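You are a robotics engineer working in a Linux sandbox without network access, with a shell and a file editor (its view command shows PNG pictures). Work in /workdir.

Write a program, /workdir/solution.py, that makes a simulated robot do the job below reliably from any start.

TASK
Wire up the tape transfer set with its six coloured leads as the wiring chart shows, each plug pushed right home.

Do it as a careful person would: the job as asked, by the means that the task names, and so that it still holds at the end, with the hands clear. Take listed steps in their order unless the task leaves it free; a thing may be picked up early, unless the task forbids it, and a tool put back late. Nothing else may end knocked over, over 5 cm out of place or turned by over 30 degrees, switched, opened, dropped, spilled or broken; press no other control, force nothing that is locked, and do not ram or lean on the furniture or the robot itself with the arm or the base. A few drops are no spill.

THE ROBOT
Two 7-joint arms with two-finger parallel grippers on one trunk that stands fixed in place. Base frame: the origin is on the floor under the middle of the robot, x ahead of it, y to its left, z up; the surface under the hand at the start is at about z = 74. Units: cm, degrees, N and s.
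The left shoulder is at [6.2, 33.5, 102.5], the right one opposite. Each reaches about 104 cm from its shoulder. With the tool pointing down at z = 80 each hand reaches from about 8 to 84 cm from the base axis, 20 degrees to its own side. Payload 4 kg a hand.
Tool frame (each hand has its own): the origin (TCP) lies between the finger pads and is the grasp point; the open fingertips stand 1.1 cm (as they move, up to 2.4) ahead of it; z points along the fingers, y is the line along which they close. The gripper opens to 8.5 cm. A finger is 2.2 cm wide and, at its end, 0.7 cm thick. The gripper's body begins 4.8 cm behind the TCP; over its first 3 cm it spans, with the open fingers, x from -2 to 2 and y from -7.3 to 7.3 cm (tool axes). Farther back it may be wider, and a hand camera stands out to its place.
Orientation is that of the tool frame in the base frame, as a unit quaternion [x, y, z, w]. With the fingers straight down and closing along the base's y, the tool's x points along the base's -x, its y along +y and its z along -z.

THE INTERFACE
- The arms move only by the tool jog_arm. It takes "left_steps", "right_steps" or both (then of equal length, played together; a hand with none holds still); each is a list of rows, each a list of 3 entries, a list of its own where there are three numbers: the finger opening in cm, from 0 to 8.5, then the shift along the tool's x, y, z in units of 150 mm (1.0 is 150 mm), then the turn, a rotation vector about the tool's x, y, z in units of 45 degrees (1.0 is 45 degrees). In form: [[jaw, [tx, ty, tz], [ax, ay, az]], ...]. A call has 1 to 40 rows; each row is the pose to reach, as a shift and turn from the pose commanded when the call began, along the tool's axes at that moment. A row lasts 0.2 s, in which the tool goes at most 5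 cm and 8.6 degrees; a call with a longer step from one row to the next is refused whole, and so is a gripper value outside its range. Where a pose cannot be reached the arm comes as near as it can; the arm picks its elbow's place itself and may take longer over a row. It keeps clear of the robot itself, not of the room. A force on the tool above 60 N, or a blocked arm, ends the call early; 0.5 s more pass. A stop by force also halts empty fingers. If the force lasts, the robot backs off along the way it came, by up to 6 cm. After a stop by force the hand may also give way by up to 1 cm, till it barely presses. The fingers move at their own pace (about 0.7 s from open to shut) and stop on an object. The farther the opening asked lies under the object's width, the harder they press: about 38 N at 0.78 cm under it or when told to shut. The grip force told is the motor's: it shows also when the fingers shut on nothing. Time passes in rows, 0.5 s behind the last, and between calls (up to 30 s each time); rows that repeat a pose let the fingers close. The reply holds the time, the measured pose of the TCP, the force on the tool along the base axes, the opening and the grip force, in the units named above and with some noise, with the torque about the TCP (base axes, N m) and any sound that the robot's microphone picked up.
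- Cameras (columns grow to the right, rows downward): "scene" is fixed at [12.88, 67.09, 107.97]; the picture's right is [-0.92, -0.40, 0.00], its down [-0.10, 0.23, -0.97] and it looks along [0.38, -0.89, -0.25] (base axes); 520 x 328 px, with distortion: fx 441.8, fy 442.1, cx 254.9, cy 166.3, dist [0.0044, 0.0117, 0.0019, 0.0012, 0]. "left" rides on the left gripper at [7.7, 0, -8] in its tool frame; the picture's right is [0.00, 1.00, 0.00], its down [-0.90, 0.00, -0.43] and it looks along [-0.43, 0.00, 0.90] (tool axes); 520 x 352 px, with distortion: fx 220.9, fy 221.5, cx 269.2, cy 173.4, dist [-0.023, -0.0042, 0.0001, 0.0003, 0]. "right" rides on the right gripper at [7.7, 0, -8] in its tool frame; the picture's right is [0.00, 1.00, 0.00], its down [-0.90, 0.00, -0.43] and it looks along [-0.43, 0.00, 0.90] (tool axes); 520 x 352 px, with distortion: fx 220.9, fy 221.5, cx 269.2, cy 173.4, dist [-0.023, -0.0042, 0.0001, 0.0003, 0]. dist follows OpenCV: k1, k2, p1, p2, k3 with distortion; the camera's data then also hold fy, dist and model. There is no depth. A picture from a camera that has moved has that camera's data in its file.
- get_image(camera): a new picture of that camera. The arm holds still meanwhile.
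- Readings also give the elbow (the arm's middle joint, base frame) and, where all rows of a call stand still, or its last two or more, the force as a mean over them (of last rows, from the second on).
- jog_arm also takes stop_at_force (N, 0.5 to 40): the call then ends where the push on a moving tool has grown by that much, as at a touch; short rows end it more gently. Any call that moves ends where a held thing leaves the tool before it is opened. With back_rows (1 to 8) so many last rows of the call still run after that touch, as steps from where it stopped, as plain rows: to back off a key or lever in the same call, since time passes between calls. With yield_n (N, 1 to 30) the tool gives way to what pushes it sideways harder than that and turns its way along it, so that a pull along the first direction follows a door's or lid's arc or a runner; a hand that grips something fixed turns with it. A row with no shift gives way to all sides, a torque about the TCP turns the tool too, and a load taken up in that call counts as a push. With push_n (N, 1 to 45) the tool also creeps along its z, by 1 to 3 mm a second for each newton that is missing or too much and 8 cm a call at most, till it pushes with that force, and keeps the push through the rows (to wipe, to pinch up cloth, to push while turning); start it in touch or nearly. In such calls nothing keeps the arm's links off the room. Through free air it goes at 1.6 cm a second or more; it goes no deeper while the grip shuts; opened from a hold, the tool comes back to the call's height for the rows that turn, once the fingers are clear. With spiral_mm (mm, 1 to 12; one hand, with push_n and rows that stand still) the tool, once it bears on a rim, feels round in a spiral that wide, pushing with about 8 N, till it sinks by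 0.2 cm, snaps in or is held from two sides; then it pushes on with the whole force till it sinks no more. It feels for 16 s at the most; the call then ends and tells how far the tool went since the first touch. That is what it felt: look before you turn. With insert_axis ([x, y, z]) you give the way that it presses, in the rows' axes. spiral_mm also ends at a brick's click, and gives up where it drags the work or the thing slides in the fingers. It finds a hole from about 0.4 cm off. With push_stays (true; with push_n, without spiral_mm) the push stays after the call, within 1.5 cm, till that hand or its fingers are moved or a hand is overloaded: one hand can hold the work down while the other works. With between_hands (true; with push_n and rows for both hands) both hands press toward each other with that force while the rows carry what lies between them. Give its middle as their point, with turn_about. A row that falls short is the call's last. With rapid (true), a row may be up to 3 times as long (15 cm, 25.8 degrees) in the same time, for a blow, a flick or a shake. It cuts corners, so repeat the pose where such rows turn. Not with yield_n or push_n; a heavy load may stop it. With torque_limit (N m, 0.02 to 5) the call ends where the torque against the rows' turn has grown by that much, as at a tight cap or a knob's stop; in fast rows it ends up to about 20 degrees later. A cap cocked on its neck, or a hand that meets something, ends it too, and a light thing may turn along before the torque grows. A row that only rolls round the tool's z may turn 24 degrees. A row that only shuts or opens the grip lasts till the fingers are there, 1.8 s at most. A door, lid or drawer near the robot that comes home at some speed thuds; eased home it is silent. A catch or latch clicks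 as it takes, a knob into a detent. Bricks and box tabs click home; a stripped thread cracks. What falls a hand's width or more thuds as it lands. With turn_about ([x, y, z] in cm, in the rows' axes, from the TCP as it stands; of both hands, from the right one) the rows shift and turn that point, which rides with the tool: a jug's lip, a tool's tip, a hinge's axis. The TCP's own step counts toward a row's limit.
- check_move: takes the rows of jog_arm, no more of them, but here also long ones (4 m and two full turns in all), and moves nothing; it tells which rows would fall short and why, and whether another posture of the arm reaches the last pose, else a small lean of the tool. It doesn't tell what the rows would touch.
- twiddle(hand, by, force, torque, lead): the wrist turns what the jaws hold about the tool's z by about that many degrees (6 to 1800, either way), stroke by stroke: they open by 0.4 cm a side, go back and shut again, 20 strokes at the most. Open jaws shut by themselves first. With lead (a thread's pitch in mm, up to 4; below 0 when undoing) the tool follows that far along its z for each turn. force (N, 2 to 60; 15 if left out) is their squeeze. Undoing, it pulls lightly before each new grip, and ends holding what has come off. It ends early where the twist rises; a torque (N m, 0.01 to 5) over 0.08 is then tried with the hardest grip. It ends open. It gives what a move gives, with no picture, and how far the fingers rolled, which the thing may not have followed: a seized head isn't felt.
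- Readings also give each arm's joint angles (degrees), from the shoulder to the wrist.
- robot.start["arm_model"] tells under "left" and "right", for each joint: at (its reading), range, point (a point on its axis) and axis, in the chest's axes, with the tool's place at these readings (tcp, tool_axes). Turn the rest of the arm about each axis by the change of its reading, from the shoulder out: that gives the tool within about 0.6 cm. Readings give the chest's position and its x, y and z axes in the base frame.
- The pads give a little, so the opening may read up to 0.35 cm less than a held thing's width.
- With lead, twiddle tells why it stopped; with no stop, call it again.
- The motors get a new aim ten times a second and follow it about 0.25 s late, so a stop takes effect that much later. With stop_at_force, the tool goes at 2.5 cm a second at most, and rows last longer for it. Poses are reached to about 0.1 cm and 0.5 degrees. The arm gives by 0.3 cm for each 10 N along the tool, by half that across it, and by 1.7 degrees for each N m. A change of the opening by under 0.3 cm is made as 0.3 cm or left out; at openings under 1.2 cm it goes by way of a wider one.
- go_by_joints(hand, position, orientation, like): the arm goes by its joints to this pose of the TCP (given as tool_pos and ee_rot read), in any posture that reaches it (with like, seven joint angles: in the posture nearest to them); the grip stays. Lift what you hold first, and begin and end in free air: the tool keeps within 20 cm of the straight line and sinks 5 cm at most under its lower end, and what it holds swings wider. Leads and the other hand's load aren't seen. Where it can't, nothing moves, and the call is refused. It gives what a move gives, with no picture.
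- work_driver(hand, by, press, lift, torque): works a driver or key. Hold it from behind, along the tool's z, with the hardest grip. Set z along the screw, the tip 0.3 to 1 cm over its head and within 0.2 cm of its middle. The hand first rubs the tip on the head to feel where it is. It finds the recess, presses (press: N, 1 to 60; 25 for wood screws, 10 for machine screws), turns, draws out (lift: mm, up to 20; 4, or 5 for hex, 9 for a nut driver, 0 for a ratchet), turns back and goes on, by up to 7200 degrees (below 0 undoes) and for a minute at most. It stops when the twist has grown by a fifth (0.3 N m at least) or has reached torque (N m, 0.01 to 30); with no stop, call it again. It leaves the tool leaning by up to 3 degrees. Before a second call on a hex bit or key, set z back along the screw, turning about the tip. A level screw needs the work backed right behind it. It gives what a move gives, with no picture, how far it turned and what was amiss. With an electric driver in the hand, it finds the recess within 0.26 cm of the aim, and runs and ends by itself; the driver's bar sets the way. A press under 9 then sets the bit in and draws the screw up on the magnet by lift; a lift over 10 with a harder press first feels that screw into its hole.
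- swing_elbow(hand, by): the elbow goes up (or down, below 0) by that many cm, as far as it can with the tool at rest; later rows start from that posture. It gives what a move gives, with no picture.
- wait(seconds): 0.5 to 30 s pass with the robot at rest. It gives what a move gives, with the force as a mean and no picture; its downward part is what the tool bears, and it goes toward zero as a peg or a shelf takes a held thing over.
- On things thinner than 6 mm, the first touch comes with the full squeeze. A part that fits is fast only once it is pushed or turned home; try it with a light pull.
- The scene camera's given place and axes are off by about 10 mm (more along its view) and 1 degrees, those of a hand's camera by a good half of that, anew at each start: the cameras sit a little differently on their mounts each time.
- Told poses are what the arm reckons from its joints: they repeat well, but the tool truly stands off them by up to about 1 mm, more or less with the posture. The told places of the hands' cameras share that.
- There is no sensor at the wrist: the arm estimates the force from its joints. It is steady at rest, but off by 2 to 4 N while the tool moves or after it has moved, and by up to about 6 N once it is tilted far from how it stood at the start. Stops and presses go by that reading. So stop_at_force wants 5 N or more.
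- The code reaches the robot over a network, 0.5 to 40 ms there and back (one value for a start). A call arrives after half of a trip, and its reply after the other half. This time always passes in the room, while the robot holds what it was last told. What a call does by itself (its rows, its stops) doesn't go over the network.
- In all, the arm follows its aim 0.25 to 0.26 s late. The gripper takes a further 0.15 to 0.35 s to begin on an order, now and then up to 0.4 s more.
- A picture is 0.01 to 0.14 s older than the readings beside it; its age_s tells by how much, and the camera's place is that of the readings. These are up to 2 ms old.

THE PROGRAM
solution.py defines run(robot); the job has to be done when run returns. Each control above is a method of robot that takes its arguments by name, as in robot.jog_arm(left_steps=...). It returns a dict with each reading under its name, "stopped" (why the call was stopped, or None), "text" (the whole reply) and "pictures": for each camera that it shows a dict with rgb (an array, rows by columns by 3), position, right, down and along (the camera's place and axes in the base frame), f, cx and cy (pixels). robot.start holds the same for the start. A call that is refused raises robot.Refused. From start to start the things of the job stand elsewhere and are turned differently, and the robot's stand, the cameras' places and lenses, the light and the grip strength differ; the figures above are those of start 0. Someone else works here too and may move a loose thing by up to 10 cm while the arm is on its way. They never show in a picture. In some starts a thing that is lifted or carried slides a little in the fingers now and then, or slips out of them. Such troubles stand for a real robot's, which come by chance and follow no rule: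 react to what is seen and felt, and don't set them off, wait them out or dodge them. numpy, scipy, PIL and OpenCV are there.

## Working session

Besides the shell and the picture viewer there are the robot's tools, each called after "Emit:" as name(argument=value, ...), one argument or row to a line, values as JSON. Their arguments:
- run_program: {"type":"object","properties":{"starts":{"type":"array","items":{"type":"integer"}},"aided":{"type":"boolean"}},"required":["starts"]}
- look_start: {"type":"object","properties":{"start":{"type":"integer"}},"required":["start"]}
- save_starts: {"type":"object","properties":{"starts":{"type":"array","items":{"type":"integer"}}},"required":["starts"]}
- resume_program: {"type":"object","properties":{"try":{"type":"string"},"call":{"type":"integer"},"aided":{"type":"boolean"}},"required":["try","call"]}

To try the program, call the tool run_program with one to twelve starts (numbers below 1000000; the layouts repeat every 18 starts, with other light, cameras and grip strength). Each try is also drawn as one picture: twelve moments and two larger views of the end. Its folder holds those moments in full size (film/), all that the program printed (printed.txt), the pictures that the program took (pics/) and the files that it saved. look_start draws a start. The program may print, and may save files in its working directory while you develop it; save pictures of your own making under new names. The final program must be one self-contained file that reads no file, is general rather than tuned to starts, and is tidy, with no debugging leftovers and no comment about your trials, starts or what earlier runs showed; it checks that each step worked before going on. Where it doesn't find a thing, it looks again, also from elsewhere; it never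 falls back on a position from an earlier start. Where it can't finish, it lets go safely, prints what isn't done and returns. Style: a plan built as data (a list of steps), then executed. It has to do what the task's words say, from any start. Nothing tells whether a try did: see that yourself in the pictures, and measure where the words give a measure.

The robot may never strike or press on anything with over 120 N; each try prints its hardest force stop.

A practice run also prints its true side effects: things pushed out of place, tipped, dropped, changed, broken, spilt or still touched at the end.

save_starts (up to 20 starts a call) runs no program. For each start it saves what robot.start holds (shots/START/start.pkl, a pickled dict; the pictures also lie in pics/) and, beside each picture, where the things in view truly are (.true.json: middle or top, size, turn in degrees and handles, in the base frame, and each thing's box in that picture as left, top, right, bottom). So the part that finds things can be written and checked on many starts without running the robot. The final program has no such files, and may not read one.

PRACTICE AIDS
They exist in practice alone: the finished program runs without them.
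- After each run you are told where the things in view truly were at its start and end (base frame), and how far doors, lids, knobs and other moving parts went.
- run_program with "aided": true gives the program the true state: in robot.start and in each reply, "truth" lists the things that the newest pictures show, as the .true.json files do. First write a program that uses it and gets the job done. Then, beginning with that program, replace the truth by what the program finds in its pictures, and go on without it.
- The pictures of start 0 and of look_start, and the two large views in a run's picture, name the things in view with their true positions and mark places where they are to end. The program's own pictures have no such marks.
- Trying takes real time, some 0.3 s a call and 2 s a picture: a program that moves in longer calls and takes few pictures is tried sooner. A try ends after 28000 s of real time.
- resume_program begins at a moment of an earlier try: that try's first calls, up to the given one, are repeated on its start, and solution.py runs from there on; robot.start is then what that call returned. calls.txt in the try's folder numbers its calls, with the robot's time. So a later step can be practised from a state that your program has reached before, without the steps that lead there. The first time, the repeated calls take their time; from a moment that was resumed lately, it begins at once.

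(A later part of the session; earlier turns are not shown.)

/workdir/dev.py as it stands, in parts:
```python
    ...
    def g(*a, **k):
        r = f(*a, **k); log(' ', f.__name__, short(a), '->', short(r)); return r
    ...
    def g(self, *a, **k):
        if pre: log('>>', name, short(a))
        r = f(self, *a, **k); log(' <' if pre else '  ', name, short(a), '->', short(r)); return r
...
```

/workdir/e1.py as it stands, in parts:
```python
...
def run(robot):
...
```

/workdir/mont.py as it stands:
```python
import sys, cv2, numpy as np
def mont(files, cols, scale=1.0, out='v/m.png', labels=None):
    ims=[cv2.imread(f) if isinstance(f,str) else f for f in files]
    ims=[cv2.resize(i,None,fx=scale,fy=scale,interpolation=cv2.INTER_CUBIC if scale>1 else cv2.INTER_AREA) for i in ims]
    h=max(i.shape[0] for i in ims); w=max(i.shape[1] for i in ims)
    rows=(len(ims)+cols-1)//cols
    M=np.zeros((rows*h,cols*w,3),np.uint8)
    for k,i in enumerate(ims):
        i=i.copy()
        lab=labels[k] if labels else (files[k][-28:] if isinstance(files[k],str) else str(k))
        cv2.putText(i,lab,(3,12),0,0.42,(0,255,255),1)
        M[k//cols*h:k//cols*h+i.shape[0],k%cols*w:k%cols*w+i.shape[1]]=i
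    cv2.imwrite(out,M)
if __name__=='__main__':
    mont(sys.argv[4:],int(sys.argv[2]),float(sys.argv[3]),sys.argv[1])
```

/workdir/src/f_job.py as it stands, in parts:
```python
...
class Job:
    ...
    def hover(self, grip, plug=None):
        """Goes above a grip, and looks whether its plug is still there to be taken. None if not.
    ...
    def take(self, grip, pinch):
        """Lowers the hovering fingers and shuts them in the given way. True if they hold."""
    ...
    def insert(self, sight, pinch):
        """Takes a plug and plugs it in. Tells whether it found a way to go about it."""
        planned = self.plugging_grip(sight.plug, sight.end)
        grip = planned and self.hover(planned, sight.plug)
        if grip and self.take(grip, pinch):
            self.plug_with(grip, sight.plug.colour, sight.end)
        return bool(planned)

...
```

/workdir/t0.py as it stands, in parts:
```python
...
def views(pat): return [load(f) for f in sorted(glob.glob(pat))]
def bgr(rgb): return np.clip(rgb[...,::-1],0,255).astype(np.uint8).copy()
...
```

```bash
cd /workdir && awk '/^STEP/{on=($0~"plug_in blue left n=7 ")} on' runs/027_start607/out.txt | sed 's/  */ /g' | grep -A32 "feel_in" | head -45 | cut -c1-220; cat tshow.py held.py | head -60
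```

```text
 l feel_in [ -3.38 -31.3 80.17 0. 8. 0. ] e [ 0.11 0.05 0. -0. 0.02 0.23] F [-0.5 1. 0.5] w 1.68 q t 1546.3
 l settle [ -3.38 -31.3 80.17 0. 8. 0. ] e [-0.05 -0.1 0. -0. 0.02 0.23] F [-0.1 1.4 -0.6] w 1.68 q t 1547.2
 l settle [ -3.38 -31.3 80.17 0. 8. 0. ] e [-0.03 0.01 -0.04 0.07 0.15 -0.35] F [-0.9 1.1 -1.1] w 1.68 q t 1548.1
 LOOK 189 held
 l push_home [ -2.78 -31.3 80.17 0. 8. 0. ] e [-0.01 0.05 -0.08 -0.04 0.15 -0.34] F [-1.5 1.7 0.1] w 1.68 q t 1549.5
 l push_home [ -2.53 -31.33 80.21 0.03 7.9 0.24] e [-0.12 0.06 0.06 -0.07 0.25 -0.58] F [-3.1 1.2 3. ] w 1.68 q t 1550.6
 l push_home [ -2.28 -31.34 80.16 0.06 7.79 0.48] e [-0.24 0.03 0.13 0.27 -0.11 -0.5 ] F [-5.6 1.8 4.5] w 1.68 q t 1551.7
 l push_home [ -2.03 -31.32 80.33 -0.17 8.02 0.5 ] e [-0.48 0.01 -0.02 0.39 -0.56 -0.4 ] F [-8.5 2. 3.8] w 1.68 q t 1552.8
 l push_home [ -1.78 -31.29 80.47 -0.32 8.4 0.43] e [-0.74 -0.02 -0.18 0.1 -0.83 -0.07] F [-12.1 3.6 1.6] w 1.68 q t 1553.9
 l push_home [ -1.53 -31.22 80.56 -0.16 8.7 0.18] e [-0.98 -0.07 -0.27 0.02 -1.02 -0.28] F [-14.6 3.5 2.6] w 1.68 q t 1555.0
 l push_home [ -1.28 -31.15 80.67 -0.07 8.93 0.25] e [-1.22 -0.14 -0.36 -0.18 -1.59 -0.24] F [-17.5 3.1 0.9] w 1.68 q t 1556.2
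 l push_home [ -1.03 -31.09 80.73 0.11 9.39 0.24] e [-1.48 -0.21 -0.44 -0.13 -1.71 -0.24] F [-20.3 3.4 1.1] w 1.68 q t 1557.3
 l push_home [ -0.78 -31.02 80.79 0.12 9.61 0.24] e [-1.71 -0.29 -0.49 -0.13 -2.27 -0.13] F [-23.9 3.9 1.2] w 1.68 q t 1558.4
 l push_home [ -0.53 -30.93 80.86 0.13 10.08 0.16] e [-1.97 -0.38 -0.57 -0.13 -2.51 0.07] F [-26.5 2.8 -0.4] w 1.68 q t 1559.5
 l push_home [ -0.28 -30.88 80.88 0.13 10.38 0. ] e [-2.22 -0.42 -0.6 -0.15 -2.7 -0. ] F [-30.6 3.2 0.5] w 1.68 q t 1560.6
 l push_home [ -0.03 -30.82 80.93 0.14 10.6 0. ] e [-2.39 -0.48 -0.66 -0.51 -2.58 -0.09] F [-32.9 5. 1.2] w 1.68 q t 1561.8
 l push_home [ 0.22 -30.7 81. 0.4 10.58 0.06] e [-2.62 -0.59 -0.72 -0.89 -2.67 -0.26] F [-34.2 4.1 0.5] w 1.68 q t 1562.9
 push_home [left, [ -2.88 -31.3 80.17 0. 8. 0. ], 0.90] -> amiss
 l plug_with [ -3.88 -31.3 80.17 0. 8. 0. ] e [ 1.44 0.01 0.02 0.38 1.4 -0.72] F [20.2 -7.7 -6. ] w 1.68 q t 1565.8
 l plug_with [-14.67 -21.61 78.58 136.54 8. 0. ] e [-0.05 0.01 -0.04 -0.05 -0.46 0.29] F [-1.6 1.2 -1.1] w 1.73 q t 1574.5
 l lay_down [-14.67 -21.61 76.68 136.54 8. 0. ] e [-0.05 0.02 -0.07 -0.05 -0.46 0.29] F [-2.9 1.7 -0.2] w 1.73 q t 1576.0
 l let_go [-14.67 -21.61 76.68 136.54 8. 0. ] e [-0.05 0.03 -0.07 0.41 -0.46 0.26] F [-2.7 1.4 -0.1] w 2.69 q t 1577.5
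 l let_go [-14.67 -21.61 82.68 136.54 8. 0. ] e [-0.07 0.08 -0.05 0.41 -0.56 0.22] F [-1.8 1.3 -0.9] w 2.69 q t 1578.7
 l let_go [-14.67 -21.61 82.68 136.54 8. 0. ] e [-0.06 0.07 -0.03 0.41 -0.56 0.22] F [-1.8 1.3 -0.6] w 0.0 q t 1580.2
 < plug_with [Grip(left, [-14.67 -21.61 76.53 136.54 8. 0. ], 2.65, 1.65, 0.80), blue, left] -> None
 < insert [Plug(blue, [-15.34 -21.22], 135.86, 0.99), .] -> True
AGAIN plug_in blue left 7 took 65

# tshow.py RUN 'step regex' ... : the close look of each attempt
from t0 import *
import re
ims=[];lab=[]
for run,pat in zip(sys.argv[1::2],sys.argv[2::2]):
    for b in open('runs/%s/out.txt'%run).read().split('\nSTEP ')[1:]:
        h=b.split('\n')[0]
        if not re.search(pat,h): continue
        m=re.search(r'< locate .*-> Plug\(\w+, \[\s*(\S+)\s+(\S+)\s*\], (\S+), (\S+)\)',b)
        if not m: continue
        x,y,yaw,sc=map(float,m.groups()); s=b[:m.start()]
        k=max(s.rfind('%.2f'%x+' '),s.rfind(m.group(1)+' ')); n=re.findall(r'LOOK (\d+)',s[:k] if k>0 else s)[-1]
        v=views('runs/%s/snap_%03d*'%(run,int(n)))[0]
        def draw(im,px,m):
            cv2.circle(im,px((x,y)),3,(255,0,255),-1)
            t=re.search(r'laying_pose.*-> \[\s*(\S+)\s+(\S+)',b)
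            if t: cv2.arrowedLine(im,px((x,y)),px((float(t.group(1)),float(t.group(2)))),(0,0,0),1)
        im=show(v,(x,y),(12,13),1,draw=draw); ims.append(im[:,:im.shape[1]//2]); lab.append(run[-2:]+' '+' '.join(h.split()[1:-2])+' L'+n)
mont(ims,6,1,'v/m.png',lab)
from t0 import *
import re
R=[]
for d in sorted(glob.glob('runs/%s*'%sys.argv[1])):
    if d[-2:] in sys.argv[2:]: continue
    for b in open(d+'/out.txt').read().split('\nSTEP ')[1:]:
        m=re.search(r'LOOK (\d+) held',b)
        if not m: continue
        h=b.split('\n')[0].split(); col,end=h[1:3]; ok=bool(re.search(r'push_home.*-> (True|home)',b))
        v=views(d+'/snap_%03d*'%int(m.group(1)))[0]
        o=v.bench.origin; true=Bench(round((o[0]-1.43)/5)*5+1.43,round((o[1]-3.1)/5)*5+3.1,0)
        T=[t for t in v.truth if t['name']==col+' plug' and np.linalg.norm(np.array(t['centre'])-v.tool_position)<4]
        if not T: continue
        t=T[0]; c=true.from_base(np.array(t['centre']))-true.socket(socket_of(col,end)); yaw=near_angle(t['yaw']+90,0); s=PLUGS[col]
        tip=c[1]+np.sin(np.radians(yaw))*(s.length/2+s.nose)
        R.append((col,ok,c[0]+s.length/2+s.nose+.5,c[1],c[2],yaw,t.get('tilt') or 0,tip))
        if not ok or abs(tip)>.17 or abs(c[2])>.17: print(v.tag,col,end,'ok' if ok else 'BAD',np.array(R[-1][2:]))
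for col in PLUGS:
    A=np.array([r[2:] for r in R if r[0]==col and r[1]])
    if len(A): print(col,len(A),A.mean(0),A.std(0))
```

```bash
cd /workdir && cat raw.py; grep -n "heard" runs/027_start607/out.txt | sed 's/  */ /g' | awk '{print $2,$3,$(NF-4),$(NF-3),$(NF-2),$NF}' | head -40; python raw.py 027_start607 187 188 189 190 204 205
```

```text
from t0 import *
# raw.py RUN n n n : raw pictures
ims=[];lab=[]
for run,n in zip(sys.argv[1::2],sys.argv[2::2]):
    v=views('runs/%s/snap_%03d*'%(run,int(n)))[0]; ims.append(cv2.resize(bgr(255*(v.picture['rgb']/255)**.8),None,fx=1.5,fy=1.5,interpolation=cv2.INTER_CUBIC)); lab.append(v.tag)
mont(ims,2,1,'v/m.png',lab)
l push_home q heard: snap 213.8
l push_home q heard: snap 270.7
l push_home q heard: snap 390.7
r push_home q heard: snap 445.8
r push_home q heard: snap 540.0
r push_home q heard: snap 843.2
l push_home q heard: snap 962.0
l push_home q heard: snap 1509.8
r push_home q heard: snap 2379.5
r push_home q heard: snap 2501.7Traceback (most recent call last):
  File "/workdir/raw.py", line 5, in <module>
    v=views('runs/%s/snap_%03d*'%(run,int(n)))[0]; ims.append(cv2.resize(bgr(255*(v.picture['rgb']/255)**.8),None,fx=1.5,fy=1.5,interpolation=cv2.INTER_CUBIC)); lab.append(v.tag)
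      ~~~~~~~~~~~~~~~~~~~~~~~~~~~~~~~~~~~~~~~~^^^
IndexError: list index out of range
```

```bash
cd /workdir && R=027_start607; python raw.py $R 187 $R 188 $R 189 $R 205
```

```text
(no output)
```

View /workdir/v/m.png

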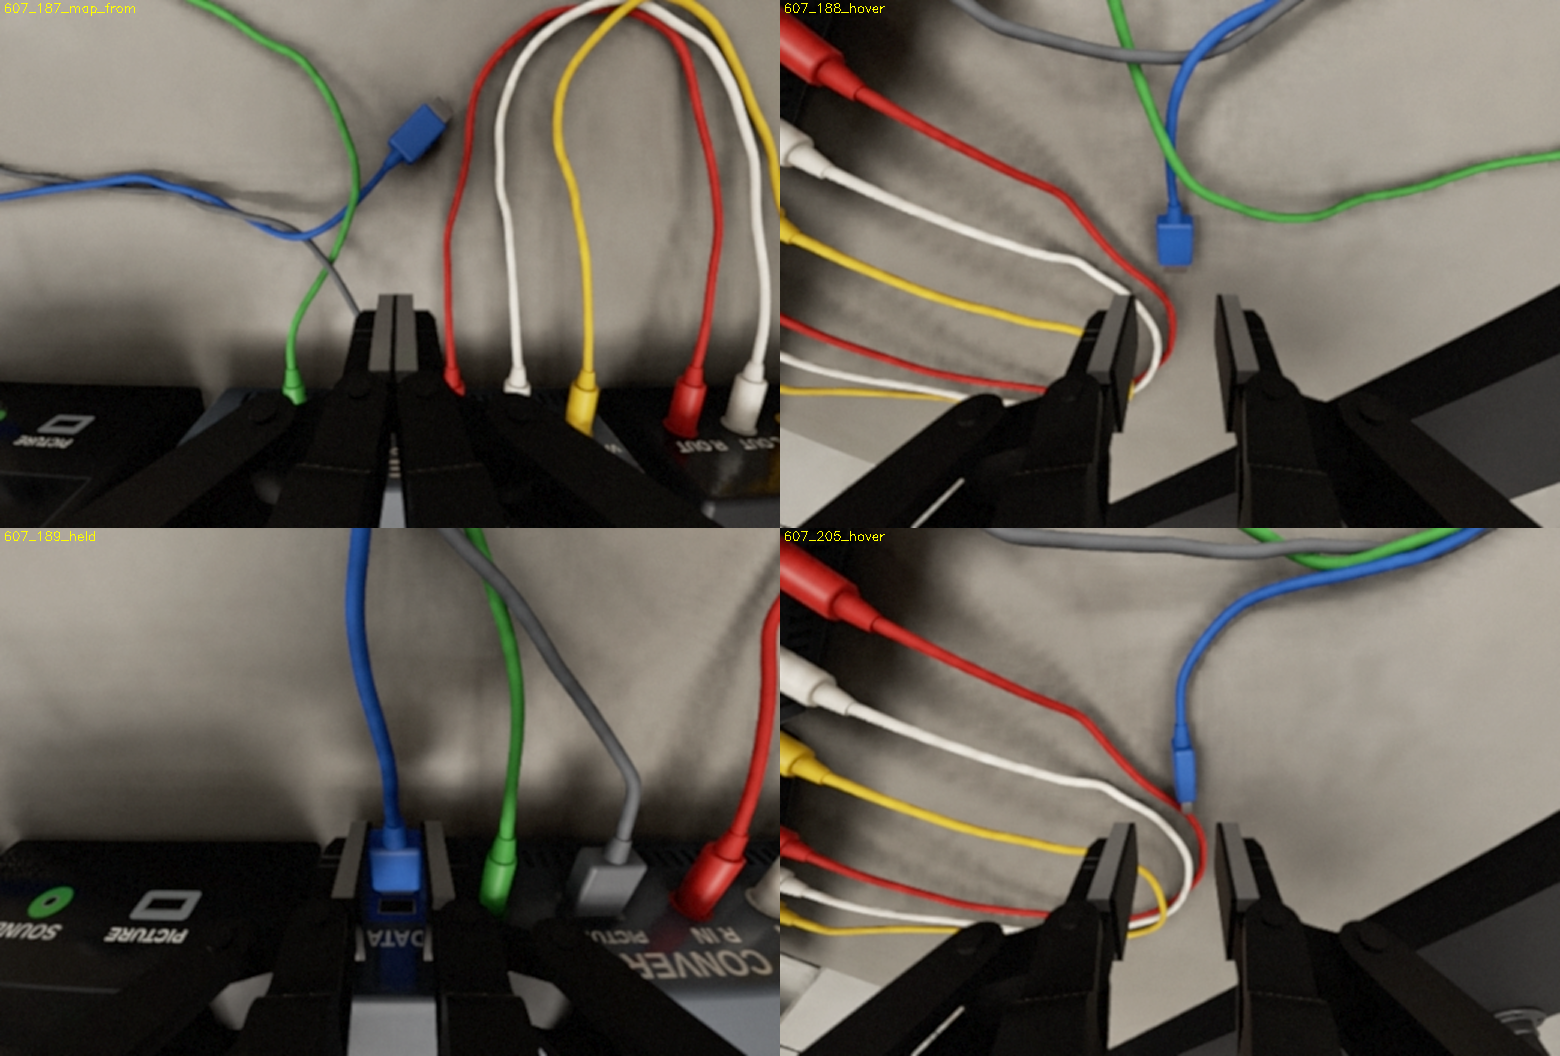

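```bash
cd /workdir && python tshow.py 027_start607 'plug_in yellow right' 027_start625 'plug_in yellow right' && for r in 607 625; do awk '/^STEP/{on=($0~"plug_in yellow right"); if(on) printf "\n%s: ", $5} on && /^ < (slide|shift|rake|tug|insert)|   take|   push_home|   hover.*None$/{printf "%s=%s ", ($1=="<"?$2:$1), $NF} on && /hindrance/{if(!h[$0]++) printf "%s ", $NF}' runs/027_start$r/out.txt; done
```

```text
n=0: cord 
n=1: cord take=True shift=True 
n=2: cord slide=True 
n=3: cord take=False shift=True 
n=4: cord take=False shift=True 
n=5: cord slide=True 
n=6: cord take=False shift=True 
n=7: cord rake=True 
n=8: cord take=True push_home=amiss insert=True 
n=9: nothing insert=False insert=False shift=False take=True shift=True 
n=10: nothing take=True push_home=home insert=True 
n=0: cord 
n=1: cord take=False shift=True 
n=2: take=True tug=True 
n=3: cord slide=True 
n=4: cord take=True shift=True 
n=5: cord take=True shift=True 
n=6: cord slide=True 
n=7: cord shift=False rake=True 
n=8: cord take=False insert=True 
n=9: cord take=True shift=True 
n=10: cord take=True tug=True 
n=11: cord take=False shift=True 
n=12: cord take=True push_home=amiss insert=True 
n=13: nothing take=True push_home=rim push_home=rim push_home=rim push_home=rim push_home=rim push_home=rim push_home=rim insert=True 
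n=14: nothing take=False insert=True 
n=15: nothing take=True shift=True 
```

View /workdir/v/m.png

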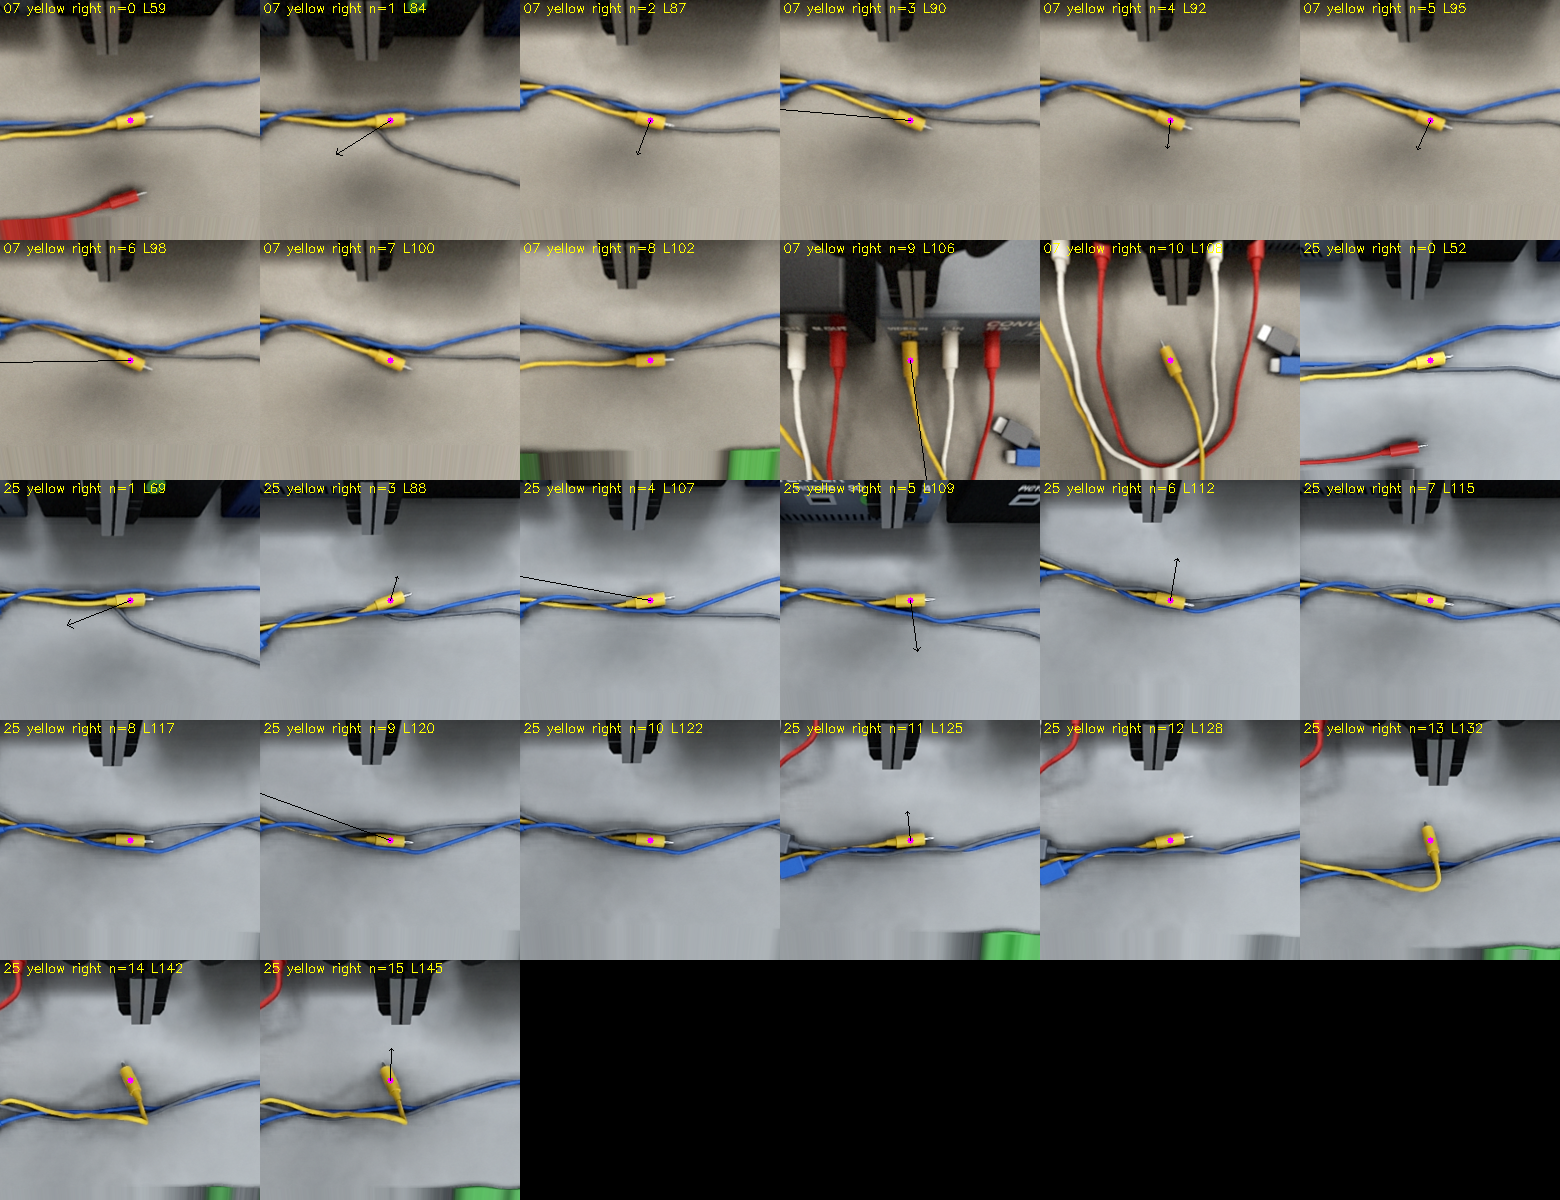

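```bash
cd /workdir && cat > stats4.py <<'E'
import re,glob,sys,collections
ins=collections.defaultdict(collections.Counter); mv=collections.defaultdict(collections.Counter); worst=[]
for d in sorted(sum((glob.glob('runs/%s_*'%p) for p in sys.argv[1:]),[])):
    try: B=open(d+'/out.txt').read().split('\nSTEP ')[1:]
    except: continue
    last={}; top=collections.Counter()
    for b in B:
        h=b.split('\n')[0].split()
        if h[0] not in('plug_in','confirm'): continue
        key=(h[1],h[2]); n=int(h[3][2:]); top[key]=max(top[key],n)
        hd=re.findall(r'hindrance.*-> (\w+)',b); hd=hd[0] if hd else '?'
        if key in last: mv[last.pop(key)][hd=='nothing']+=1
        if re.search(r'< insert.*True',b):
            flat='pinch_flat' in b; tk=re.findall(r'   take.*-> (\w+)',b); p=re.findall(r'push_home \[.*-> (\w+)',b)
            out='nohover' if not tk else 'notake' if tk[-1]=='False' else 'nopush' if not p else ('home%d'%min(len(p),2) if p[-1] in('home','True') else p[-1])
            ins['flat' if flat else 'plain','first' if n==0 else 'later',hd][out]+=1
            if out not in('home1','nohover'): worst.append((d[5:],*key,n,hd,'flat' if flat else '',out))
        else:
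            m=re.findall(r'< (slide|shift|rake|tug) (.*)-> True',b)
            if m and hd not in('nothing','?'):
                w=m[-1][0]
                if w=='shift': w='draw' if '0.45, 0.45' in m[-1][1] else 'carry'
                tk=re.findall(r'   take.*-> (\w+)',b)
                last[key]=(hd,w,tk[-1] if tk else '')
    t=[(k,v) for k,v in top.items() if v>=4]
    if t: print(d[5:],int(d.split('start')[1])%18,t)
for k in sorted(ins): print(k,dict(ins[k]))
for k in sorted(mv): print(k,'freed',mv[k][True],'not',mv[k][False])
for w in worst: print(*w,end='; ')
E
python stats4.py 022 024 026 027 | cut -c1-2500
```

```text
022_start307 1 [(('grey', 'left'), 4), (('green', 'right'), 5)]
022_start314 8 [(('grey', 'left'), 4)]
022_start317 11 [(('white', 'right'), 15), (('blue', 'left'), 4)]
022_start318 12 [(('yellow', 'right'), 9), (('blue', 'left'), 4)]
022_start319 13 [(('blue', 'left'), 6), (('grey', 'left'), 15), (('grey', 'right'), 5), (('blue', 'right'), 5)]
022_start322 16 [(('blue', 'left'), 4)]
024_start401 5 [(('blue', 'left'), 4)]
024_start405 9 [(('grey', 'left'), 4)]
024_start407 11 [(('blue', 'left'), 6)]
024_start409 13 [(('blue', 'left'), 6)]
024_start412 16 [(('yellow', 'right'), 8), (('blue', 'left'), 9), (('grey', 'right'), 13)]
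024_start415 1 [(('green', 'right'), 5)]
024_start416 2 [(('grey', 'right'), 6)]
026_start500 14 [(('green', 'right'), 4)]
026_start502 16 [(('white', 'right'), 4)]
026_start503 17 [(('red', 'right'), 6)]
026_start505 1 [(('grey', 'left'), 4)]
026_start507 3 [(('grey', 'left'), 4)]
026_start511 7 [(('yellow', 'right'), 8), (('grey', 'left'), 4)]
026_start512 8 [(('grey', 'left'), 4)]
026_start515 11 [(('blue', 'left'), 5)]
026_start516 12 [(('grey', 'left'), 15)]
026_start517 13 [(('yellow', 'left'), 4), (('blue', 'left'), 5)]
027_start516 12 [(('yellow', 'right'), 4)]
027_start601 7 [(('yellow', 'right'), 8)]
027_start607 13 [(('white', 'left'), 4), (('yellow', 'right'), 10), (('blue', 'left'), 15), (('grey', 'left'), 6), (('blue', 'right'), 6)]
027_start611 17 [(('red', 'right'), 5)]
027_start625 13 [(('yellow', 'right'), 15)]
027_start628 16 [(('yellow', 'right'), 5)]
('flat', 'later', 'cord') {'amiss': 1}
('flat', 'later', 'more') {'notake': 1}
('flat', 'later', 'nothing') {'home1': 6, 'notake': 3, 'False': 2}
('plain', 'first', 'nothing') {'home1': 378, 'nohover': 2, 'False': 4, 'home2': 2, 'rim': 1}
('plain', 'later', 'cord') {'nopush': 1, 'home1': 3, 'False': 2, 'notake': 2, 'amiss': 1}
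('plain', 'later', 'more') {'home1': 1, 'notake': 1, 'nohover': 1}
('plain', 'later', 'nothing') {'home1': 182, 'False': 4, 'notake': 1, 'nohover': 9, 'amiss': 1, 'rim': 2}
('cord', 'carry', '') freed 0 not 9
('cord', 'carry', 'False') freed 2 not 13
('cord', 'carry', 'True') freed 60 not 24
('cord', 'draw', 'False') freed 0 not 2
('cord', 'draw', 'True') freed 10 not 8
('cord', 'rake', '') freed 0 not 6
('cord', 'slide', '') freed 16 not 27
('cord', 'tug', 'False') freed 0 not 1
('cord', 'tug', 'True') freed 0 not 3
('more', 'carry', '') freed 0 not 3
('more', 'carry', 'True') freed 1 not 0
('more', 'draw', 'False') freed 0 not 2
('more', 'draw', 'True') freed 13 not 14
('more', 'rake', '') freed 2 not 12
('more', 'slide', '') freed 10 not 5
('more', 'tug', 'False') freed 0 not 2
('more', 'tug', 'True') freed 2 not 22
022_start307 green right 2 nothing  False; 022_start308 blue left 2 nothing  notake; 022_start317 white right 2 nothing flat notake; 022_start318 yellow right 4 cord  nopush; 022_start319 blue left 4 more  notake; 024_start401 grey right 1 nothing  False; 024_start409 blue left 4 cord  False; 024_start412 yellow right 4 cord  False; 024_start412 blue left 0 nothing  False; 024_start412 grey right 9 cord  notake; 024_start412 grey right 12 nothing  False; 024_start416 grey right 0 nothing  False; 024_start416 green right 0 nothing  False; 024_start416 blue right 0 nothing  False; 024_start416 grey right 1 nothing flat False; 024_start416 grey right 3 nothing  False; 024_start416 grey right 4 nothing flat False; 026_start505 white left 0 nothing  home2; 026_start505 grey right 0 nothing  home2; 026_start507 green left 0 nothing  rim; 027_start607 white left 1 nothing flat notake; 027_start607 yellow right 8 cord  amiss; 027_start607 blue left 7 nothing  amiss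; 027_start607 blue left 8 more flat notake; 027_start625 yellow right 8 cord  notake; 027_start625 yellow right 12 cord flat amiss; 027_start625 yellow right 13 nothing  rim; 027_start625 yellow right 14 nothing flat notake; 027_start628 yellow right 3 nothing  rim; 
```

```bash
cd /workdir && cat > takes.py <<'E'
import re,glob,sys
for d in sorted(sum((glob.glob('runs/%s_*'%p) for p in sys.argv[1:]),[])):
    try: B=open(d+'/out.txt').read().split('\nSTEP ')[1:]
    except: continue
    for b in B:
        if not re.search(r'   take.*-> False',b): continue
        h=b.split('\n')[0].split(); g=re.search(r'   take \[Grip\(\w+, \[(.*?)\], (\S+), (\S+),',b); z=float(g.group(1).split()[2])
        out=[]
        for m in re.finditer(r'[lr] (take|pinch|pinch_flat) (FAIL)? ?\[(.*?)\] e \[(.*?)\] F \[(.*?)\] w (\S+)',b):
            zz=float(m.group(3).split()[2]); e=float(m.group(4).split()[2]); F=float(m.group(5).split()[2])
            out.append('%s%.2f/%.0fN/w%.2f'%('!' if m.group(2) else '',zz+e-z,F,float(m.group(6))))
        print(d[5:8],d[-3:],*h[:4],'W',g.group(3),'z',z,*out[1:])
E
python takes.py 024 026 027 | cut -c1-230
```

```text
024 401 plug_in blue left n=1 W 1.65 z 76.85 0.48/-1N/w2.67 -0.26/-2N/w2.67 -0.02/-2N/w2.67 -0.02/-2N/w2.19 -0.02/-2N/w1.97
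024 407 pull_aside grey n=1 t W 0.45 z 76.61 0.66/0N/w1.47 0.23/9N/w1.47 0.36/2N/w1.47 0.38/2N/w0.91 0.38/2N/w0.53 0.34/2N/w0.00
024 407 plug_in blue left n=2 W 0.45 z 76.64 0.57/1N/w1.47 0.04/1N/w1.47 0.11/-1N/w1.47 0.11/-1N/w1.01 0.13/-0N/w0.66 0.13/-1N/w0.66
024 409 plug_in blue left n=1 W 0.45 z 76.4 0.56/-1N/w1.49 0.10/5N/w1.52 0.16/-1N/w1.49 0.17/-1N/w0.99 0.16/-1N/w0.76
024 412 plug_in yellow right n=2 W 1.20 z 76.76 0.54/1N/w2.20 0.00/6N/w2.20 0.03/2N/w2.20 0.05/2N/w1.80 0.10/3N/w1.45 0.74/13N/w0.29
024 412 plug_in yellow right n=3 W 0.45 z 76.4 0.59/1N/w1.48 0.38/9N/w1.48 0.52/2N/w1.48 0.51/1N/w0.99 0.51/1N/w0.64 0.51/1N/w0.00
024 412 plug_in blue left n=1 W 0.45 z 76.53 0.54/0N/w1.48 -0.05/3N/w1.48 0.05/-1N/w1.48 0.06/-0N/w0.99 0.06/-0N/w0.64 0.06/-0N/w0.00
024 412 plug_in blue left n=3 W 0.45 z 76.53 0.62/2N/w1.48 0.31/8N/w1.51 0.43/1N/w1.48 0.43/2N/w0.99 0.44/1N/w0.64 0.39/1N/w0.00
024 412 plug_in blue left n=7 W 1.65 z 76.85 0.54/1N/w2.67 0.09/6N/w2.67 0.22/3N/w2.67 0.19/3N/w2.23 0.26/3N/w1.91 0.43/6N/w1.19
024 412 plug_in grey right n=9 W 2.00 z 76.64 0.56/1N/w2.99 0.27/10N/w2.99 0.33/3N/w2.99 0.36/3N/w2.61 !0.34/1N/w3.13
024 416 plug_in red left n=1 W 1.20 z 76.76 0.62/0N/w2.20 -0.16/1N/w2.20 0.07/0N/w2.20 0.08/0N/w1.80 0.08/0N/w1.68
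026 500 plug_in green right n=2 W 0.45 z 76.4 0.50/0N/w1.48 0.22/8N/w1.48 0.29/1N/w1.48 0.29/0N/w1.01 0.29/0N/w1.01
026 516 plug_in yellow right n=1 W 0.45 z 76.4 0.53/0N/w1.48 0.44/13N/w1.44 0.49/2N/w1.48 0.50/2N/w1.01 0.47/-1N/w0.55 0.43/-1N/w0.00
026 516 plug_in grey left n=3 W 0.45 z 76.4 0.56/0N/w1.48 0.46/1N/w1.48 !1.10/-0N/w1.48 1.10/-0N/w1.01 1.10/-0N/w0.59 1.10/-0N/w0.00
026 516 plug_in grey left n=7 W 0.45 z 76.4 0.54/0N/w1.48 0.44/1N/w1.48 1.13/-0N/w1.48 1.13/-0N/w1.01 1.13/-0N/w0.51 1.13/-0N/w0.00
026 516 plug_in grey left n=15 W 0.45 z 76.4 0.49/2N/w1.48 0.52/2N/w1.48 1.14/0N/w1.48 1.14/0N/w1.01 1.14/0N/w0.59 1.11/1N/w0.00
026 516 confirm grey left n=3 W 0.45 z 76.61 0.56/2N/w1.48 0.04/4N/w1.48 0.05/1N/w1.48 0.05/0N/w0.97 0.06/-0N/w0.62 0.06/0N/w0.00
026 516 confirm grey left n=4 W 0.45 z 76.4 0.74/4N/w1.52 0.40/10N/w1.52 0.51/2N/w1.52 0.52/4N/w1.01 0.51/4N/w0.66 0.56/5N/w0.00
027 607 plug_in white left n=1 W 1.20 z 76.53 0.58/0N/w2.21 0.86/0N/w2.21 0.86/-0N/w1.08 0.63/0N/w1.08 0.55/2N/w1.15 0.32/2N/w1.15 !0.01/1N/w1.15
027 607 plug_in yellow right n=3 W 0.45 z 76.4 0.60/4N/w1.51 0.32/12N/w1.51 0.42/4N/w1.51 0.46/4N/w1.08 0.51/4N/w0.55 0.53/4N/w0.00
027 607 plug_in yellow right n=4 W 1.20 z 76.76 0.52/-0N/w2.21 0.23/9N/w2.21 0.37/2N/w2.21 0.38/2N/w1.80 0.39/3N/w1.32 0.79/10N/w0.00
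027 607 plug_in yellow right n=6 W 0.45 z 76.4 0.64/2N/w1.51 0.33/10N/w1.51 0.46/3N/w1.51 0.52/3N/w1.03 0.52/3N/w0.65 0.61/4N/w0.00
027 607 plug_in blue left n=3 W 1.65 z 76.85 0.80/5N/w2.69 0.66/12N/w2.76 0.75/6N/w2.69 0.66/4N/w2.21 0.65/3N/w1.80 0.44/1N/w0.00
027 607 plug_in blue left n=5 W 1.65 z 76.85 0.84/4N/w2.69 0.67/11N/w2.71 0.48/-1N/w2.69 0.49/-1N/w2.21 0.50/-1N/w1.80 0.51/-1N/w0.00
027 607 plug_in blue left n=8 W 1.65 z 76.53 0.51/1N/w2.69 0.54/1N/w2.69 0.54/1N/w1.49 0.36/0N/w1.49 0.13/1N/w1.49 0.04/3N/w1.49 0.05/2N/w0.89 0.03/-0N/w0.89
027 614 plug_in red left n=1 W 1.20 z 76.76 0.72/6N/w2.20 0.34/11N/w2.29 0.37/-2N/w2.20 0.49/0N/w1.83 0.68/5N/w1.39 0.75/7N/w0.00
027 614 plug_in yellow right n=1 W 1.20 z 76.76 0.49/1N/w2.20 -0.27/2N/w2.20 0.06/1N/w2.20 0.06/1N/w1.80 0.07/1N/w1.68
027 624 plug_in yellow right n=1 W 0.45 z 76.4 0.55/0N/w1.47 0.41/12N/w1.47 0.51/2N/w1.47 0.47/2N/w0.99 0.39/0N/w0.53 0.39/-1N/w0.00
027 625 plug_in yellow right n=1 W 1.20 z 76.76 0.61/2N/w2.20 0.00/4N/w2.20 0.09/1N/w2.20 0.13/1N/w1.78 0.13/2N/w1.47 0.72/12N/w0.32
027 625 plug_in yellow right n=8 W 1.20 z 76.53 0.58/2N/w2.20 -0.01/7N/w2.20 0.08/1N/w2.20 0.09/2N/w1.85 0.09/1N/w1.57
027 625 plug_in yellow right n=11 W 1.20 z 76.76 0.45/2N/w2.20 -0.15/4N/w2.20 0.03/1N/w2.20 0.03/1N/w1.78 0.07/1N/w1.47 0.76/15N/w0.21
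027 625 plug_in yellow right n=14 W 1.20 z 76.53 0.51/3N/w2.20 0.85/2N/w2.20 !0.84/2N/w1.19
```

```bash
cd /workdir && cat > bz.py <<'E'
from t0 import *
import re
ims=[];lab=[]
def add(run,n,c):
    v=views('%s/snap_%03d*'%(run,n))[0]; im=bgr(255*(v.picture['rgb']/255)**.7)
    ims.append(cv2.resize(im[c[1]-45:c[1]+45,c[0]-40:c[0]+40],None,fx=3.2,fy=3.2,interpolation=cv2.INTER_CUBIC)); lab.append(run[-3:]+' %d'%n)
for d in ['runs/027_start607','runs/027_start625','runs/027_start606','runs/027_start610','runs/027_start612']:
    for b in open(d+'/out.txt').read().split('\nSTEP ')[1:]:
        m=re.search(r'LOOK (\d+) held',b)
        if m and b.split()[1]=='blue':
            n=int(m.group(1)); add(d,n-1,(265,165)); add(d,n,(265,232))
mont(ims[:18],6,1,'v/m.png',lab[:18])
E
python bz.py; grep -h "pinch_flat FAIL" runs/027_start6{07,25}/out.txt | sed 's/  */ /g' | cut -c100-400
```

```text
-0.9 0.9] w 1.15 q [ 45 34 14 133 -5 19 56] stopped in row 2 (left hand): the held thing left the tool; the commanded pose is now the measured one t 295.7
9 q [ 26 38 -9 116 20 20 150] stopped in row 4 (right hand): the held thing left the tool; the commanded pose is now the measured one t 1185.3
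```

View /workdir/v/m.png

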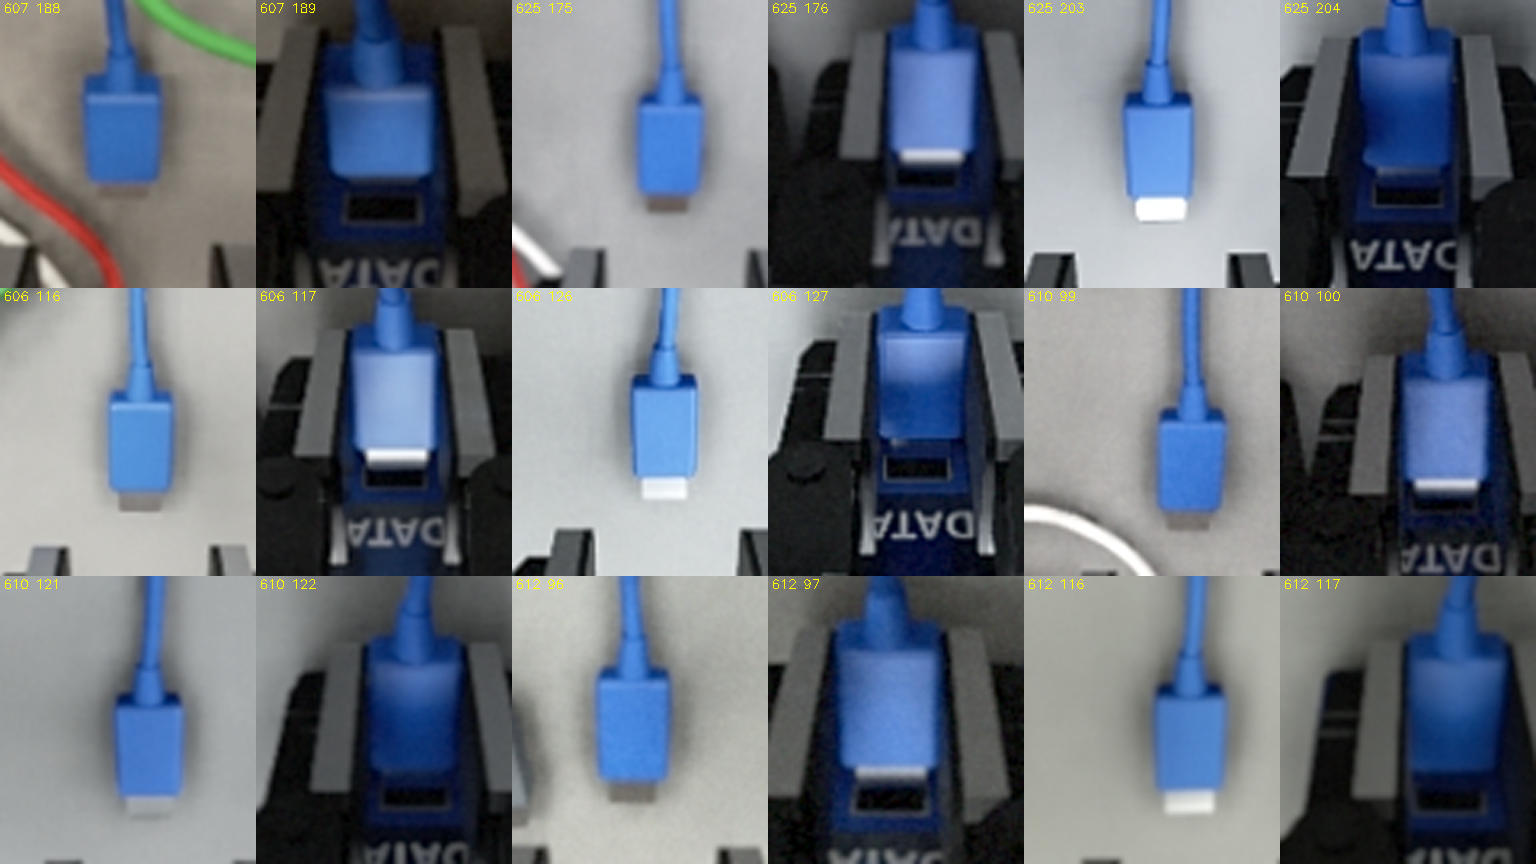

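```bash
cd /workdir && cat > att.sh <<'E'
#!/bin/bash
# att.sh RUN 'regex' : one line for each attempt
awk -v p="$2" '/^STEP/{on=($0~p); if(on) printf "\n%s %s %s t%d: ", $3,$4,$5,$7} on && /^ < locate/{printf "[%s] ", $NF} on && /^ < (slide|shift|rake|tug|insert|part)|   take|   push_home|   hover.*None$/{printf "%s=%s ", ($1=="<"?$2:$1), $NF} on && /FAIL/{printf "FAIL(%s) ",$2} on && /hindrance/{if(!h[$0]++) printf "%s ", $NF}' runs/$1/out.txt; echo
E
chmod +x att.sh; ./att.sh 027_start607 'plug_in blue|plug_in grey left' | cut -c1-200; python tshow.py 027_start607 'plug_in blue'
```

```text
blue left n=0 t918: [1.00)] more 
grey left n=0 t967: [0.65)] more 
blue left n=1 t971: [0.75)] more slide=False take=True shift=True 
blue left n=2 t1005: [0.88)] more slide=False take=True tug=True 
blue left n=3 t1055: [0.85)] cord take=False shift=True 
grey left n=1 t1082: [0.69)] more slide=False shift=False take=True tug=True 
grey left n=2 t1122: [0.62)] more slide=False shift=False rake=True 
grey left n=3 t1164: take=True tug=True [None] 
blue left n=4 t1293: [0.85)] more slide=False rake=True 
blue left n=5 t1320: [0.77)] cord slide=False take=False shift=True 
blue left n=6 t1361: [0.96)] cord slide=True 
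grey left n=4 t1398: [0.77)] cord take=True shift=True 
grey left n=5 t1429: [0.78)] cord slide=True 
grey left n=6 t1459: [0.71)] nothing take=True push_home=home insert=True 
blue left n=7 t1515: [0.99)] nothing take=True push_home=amiss insert=True 
blue left n=8 t1580: [0.37)] more take=False insert=True 
blue left n=9 t1673: take=True FAIL(drag) tug=True [None] 
blue left n=10 t1747: [0.35)] more hover=None slide=True 
blue left n=11 t1803: [0.36)] more take=True shift=True 
blue left n=12 t1881: take=True FAIL(drag) tug=True [None] 
blue left n=13 t1971: [0.34)] more take=True tug=True 
blue left n=14 t2084: [0.35)] more rake=True 
blue left n=15 t2152: take=True tug=True [None] 
blue right n=0 t2302: [0.34)] more 
blue right n=1 t2508: [0.35)] more hover=None slide=True 
blue right n=2 t2548: [0.35)] more take=True shift=True 
blue right n=3 t2612: take=True tug=True [None] 
blue right n=4 t2679: [0.34)] more take=True tug=True 
blue right n=5 t2741: [0.35)] more FAIL(rake) rake=True 
blue right n=6 t2786: take=True tug=True [None] 
```

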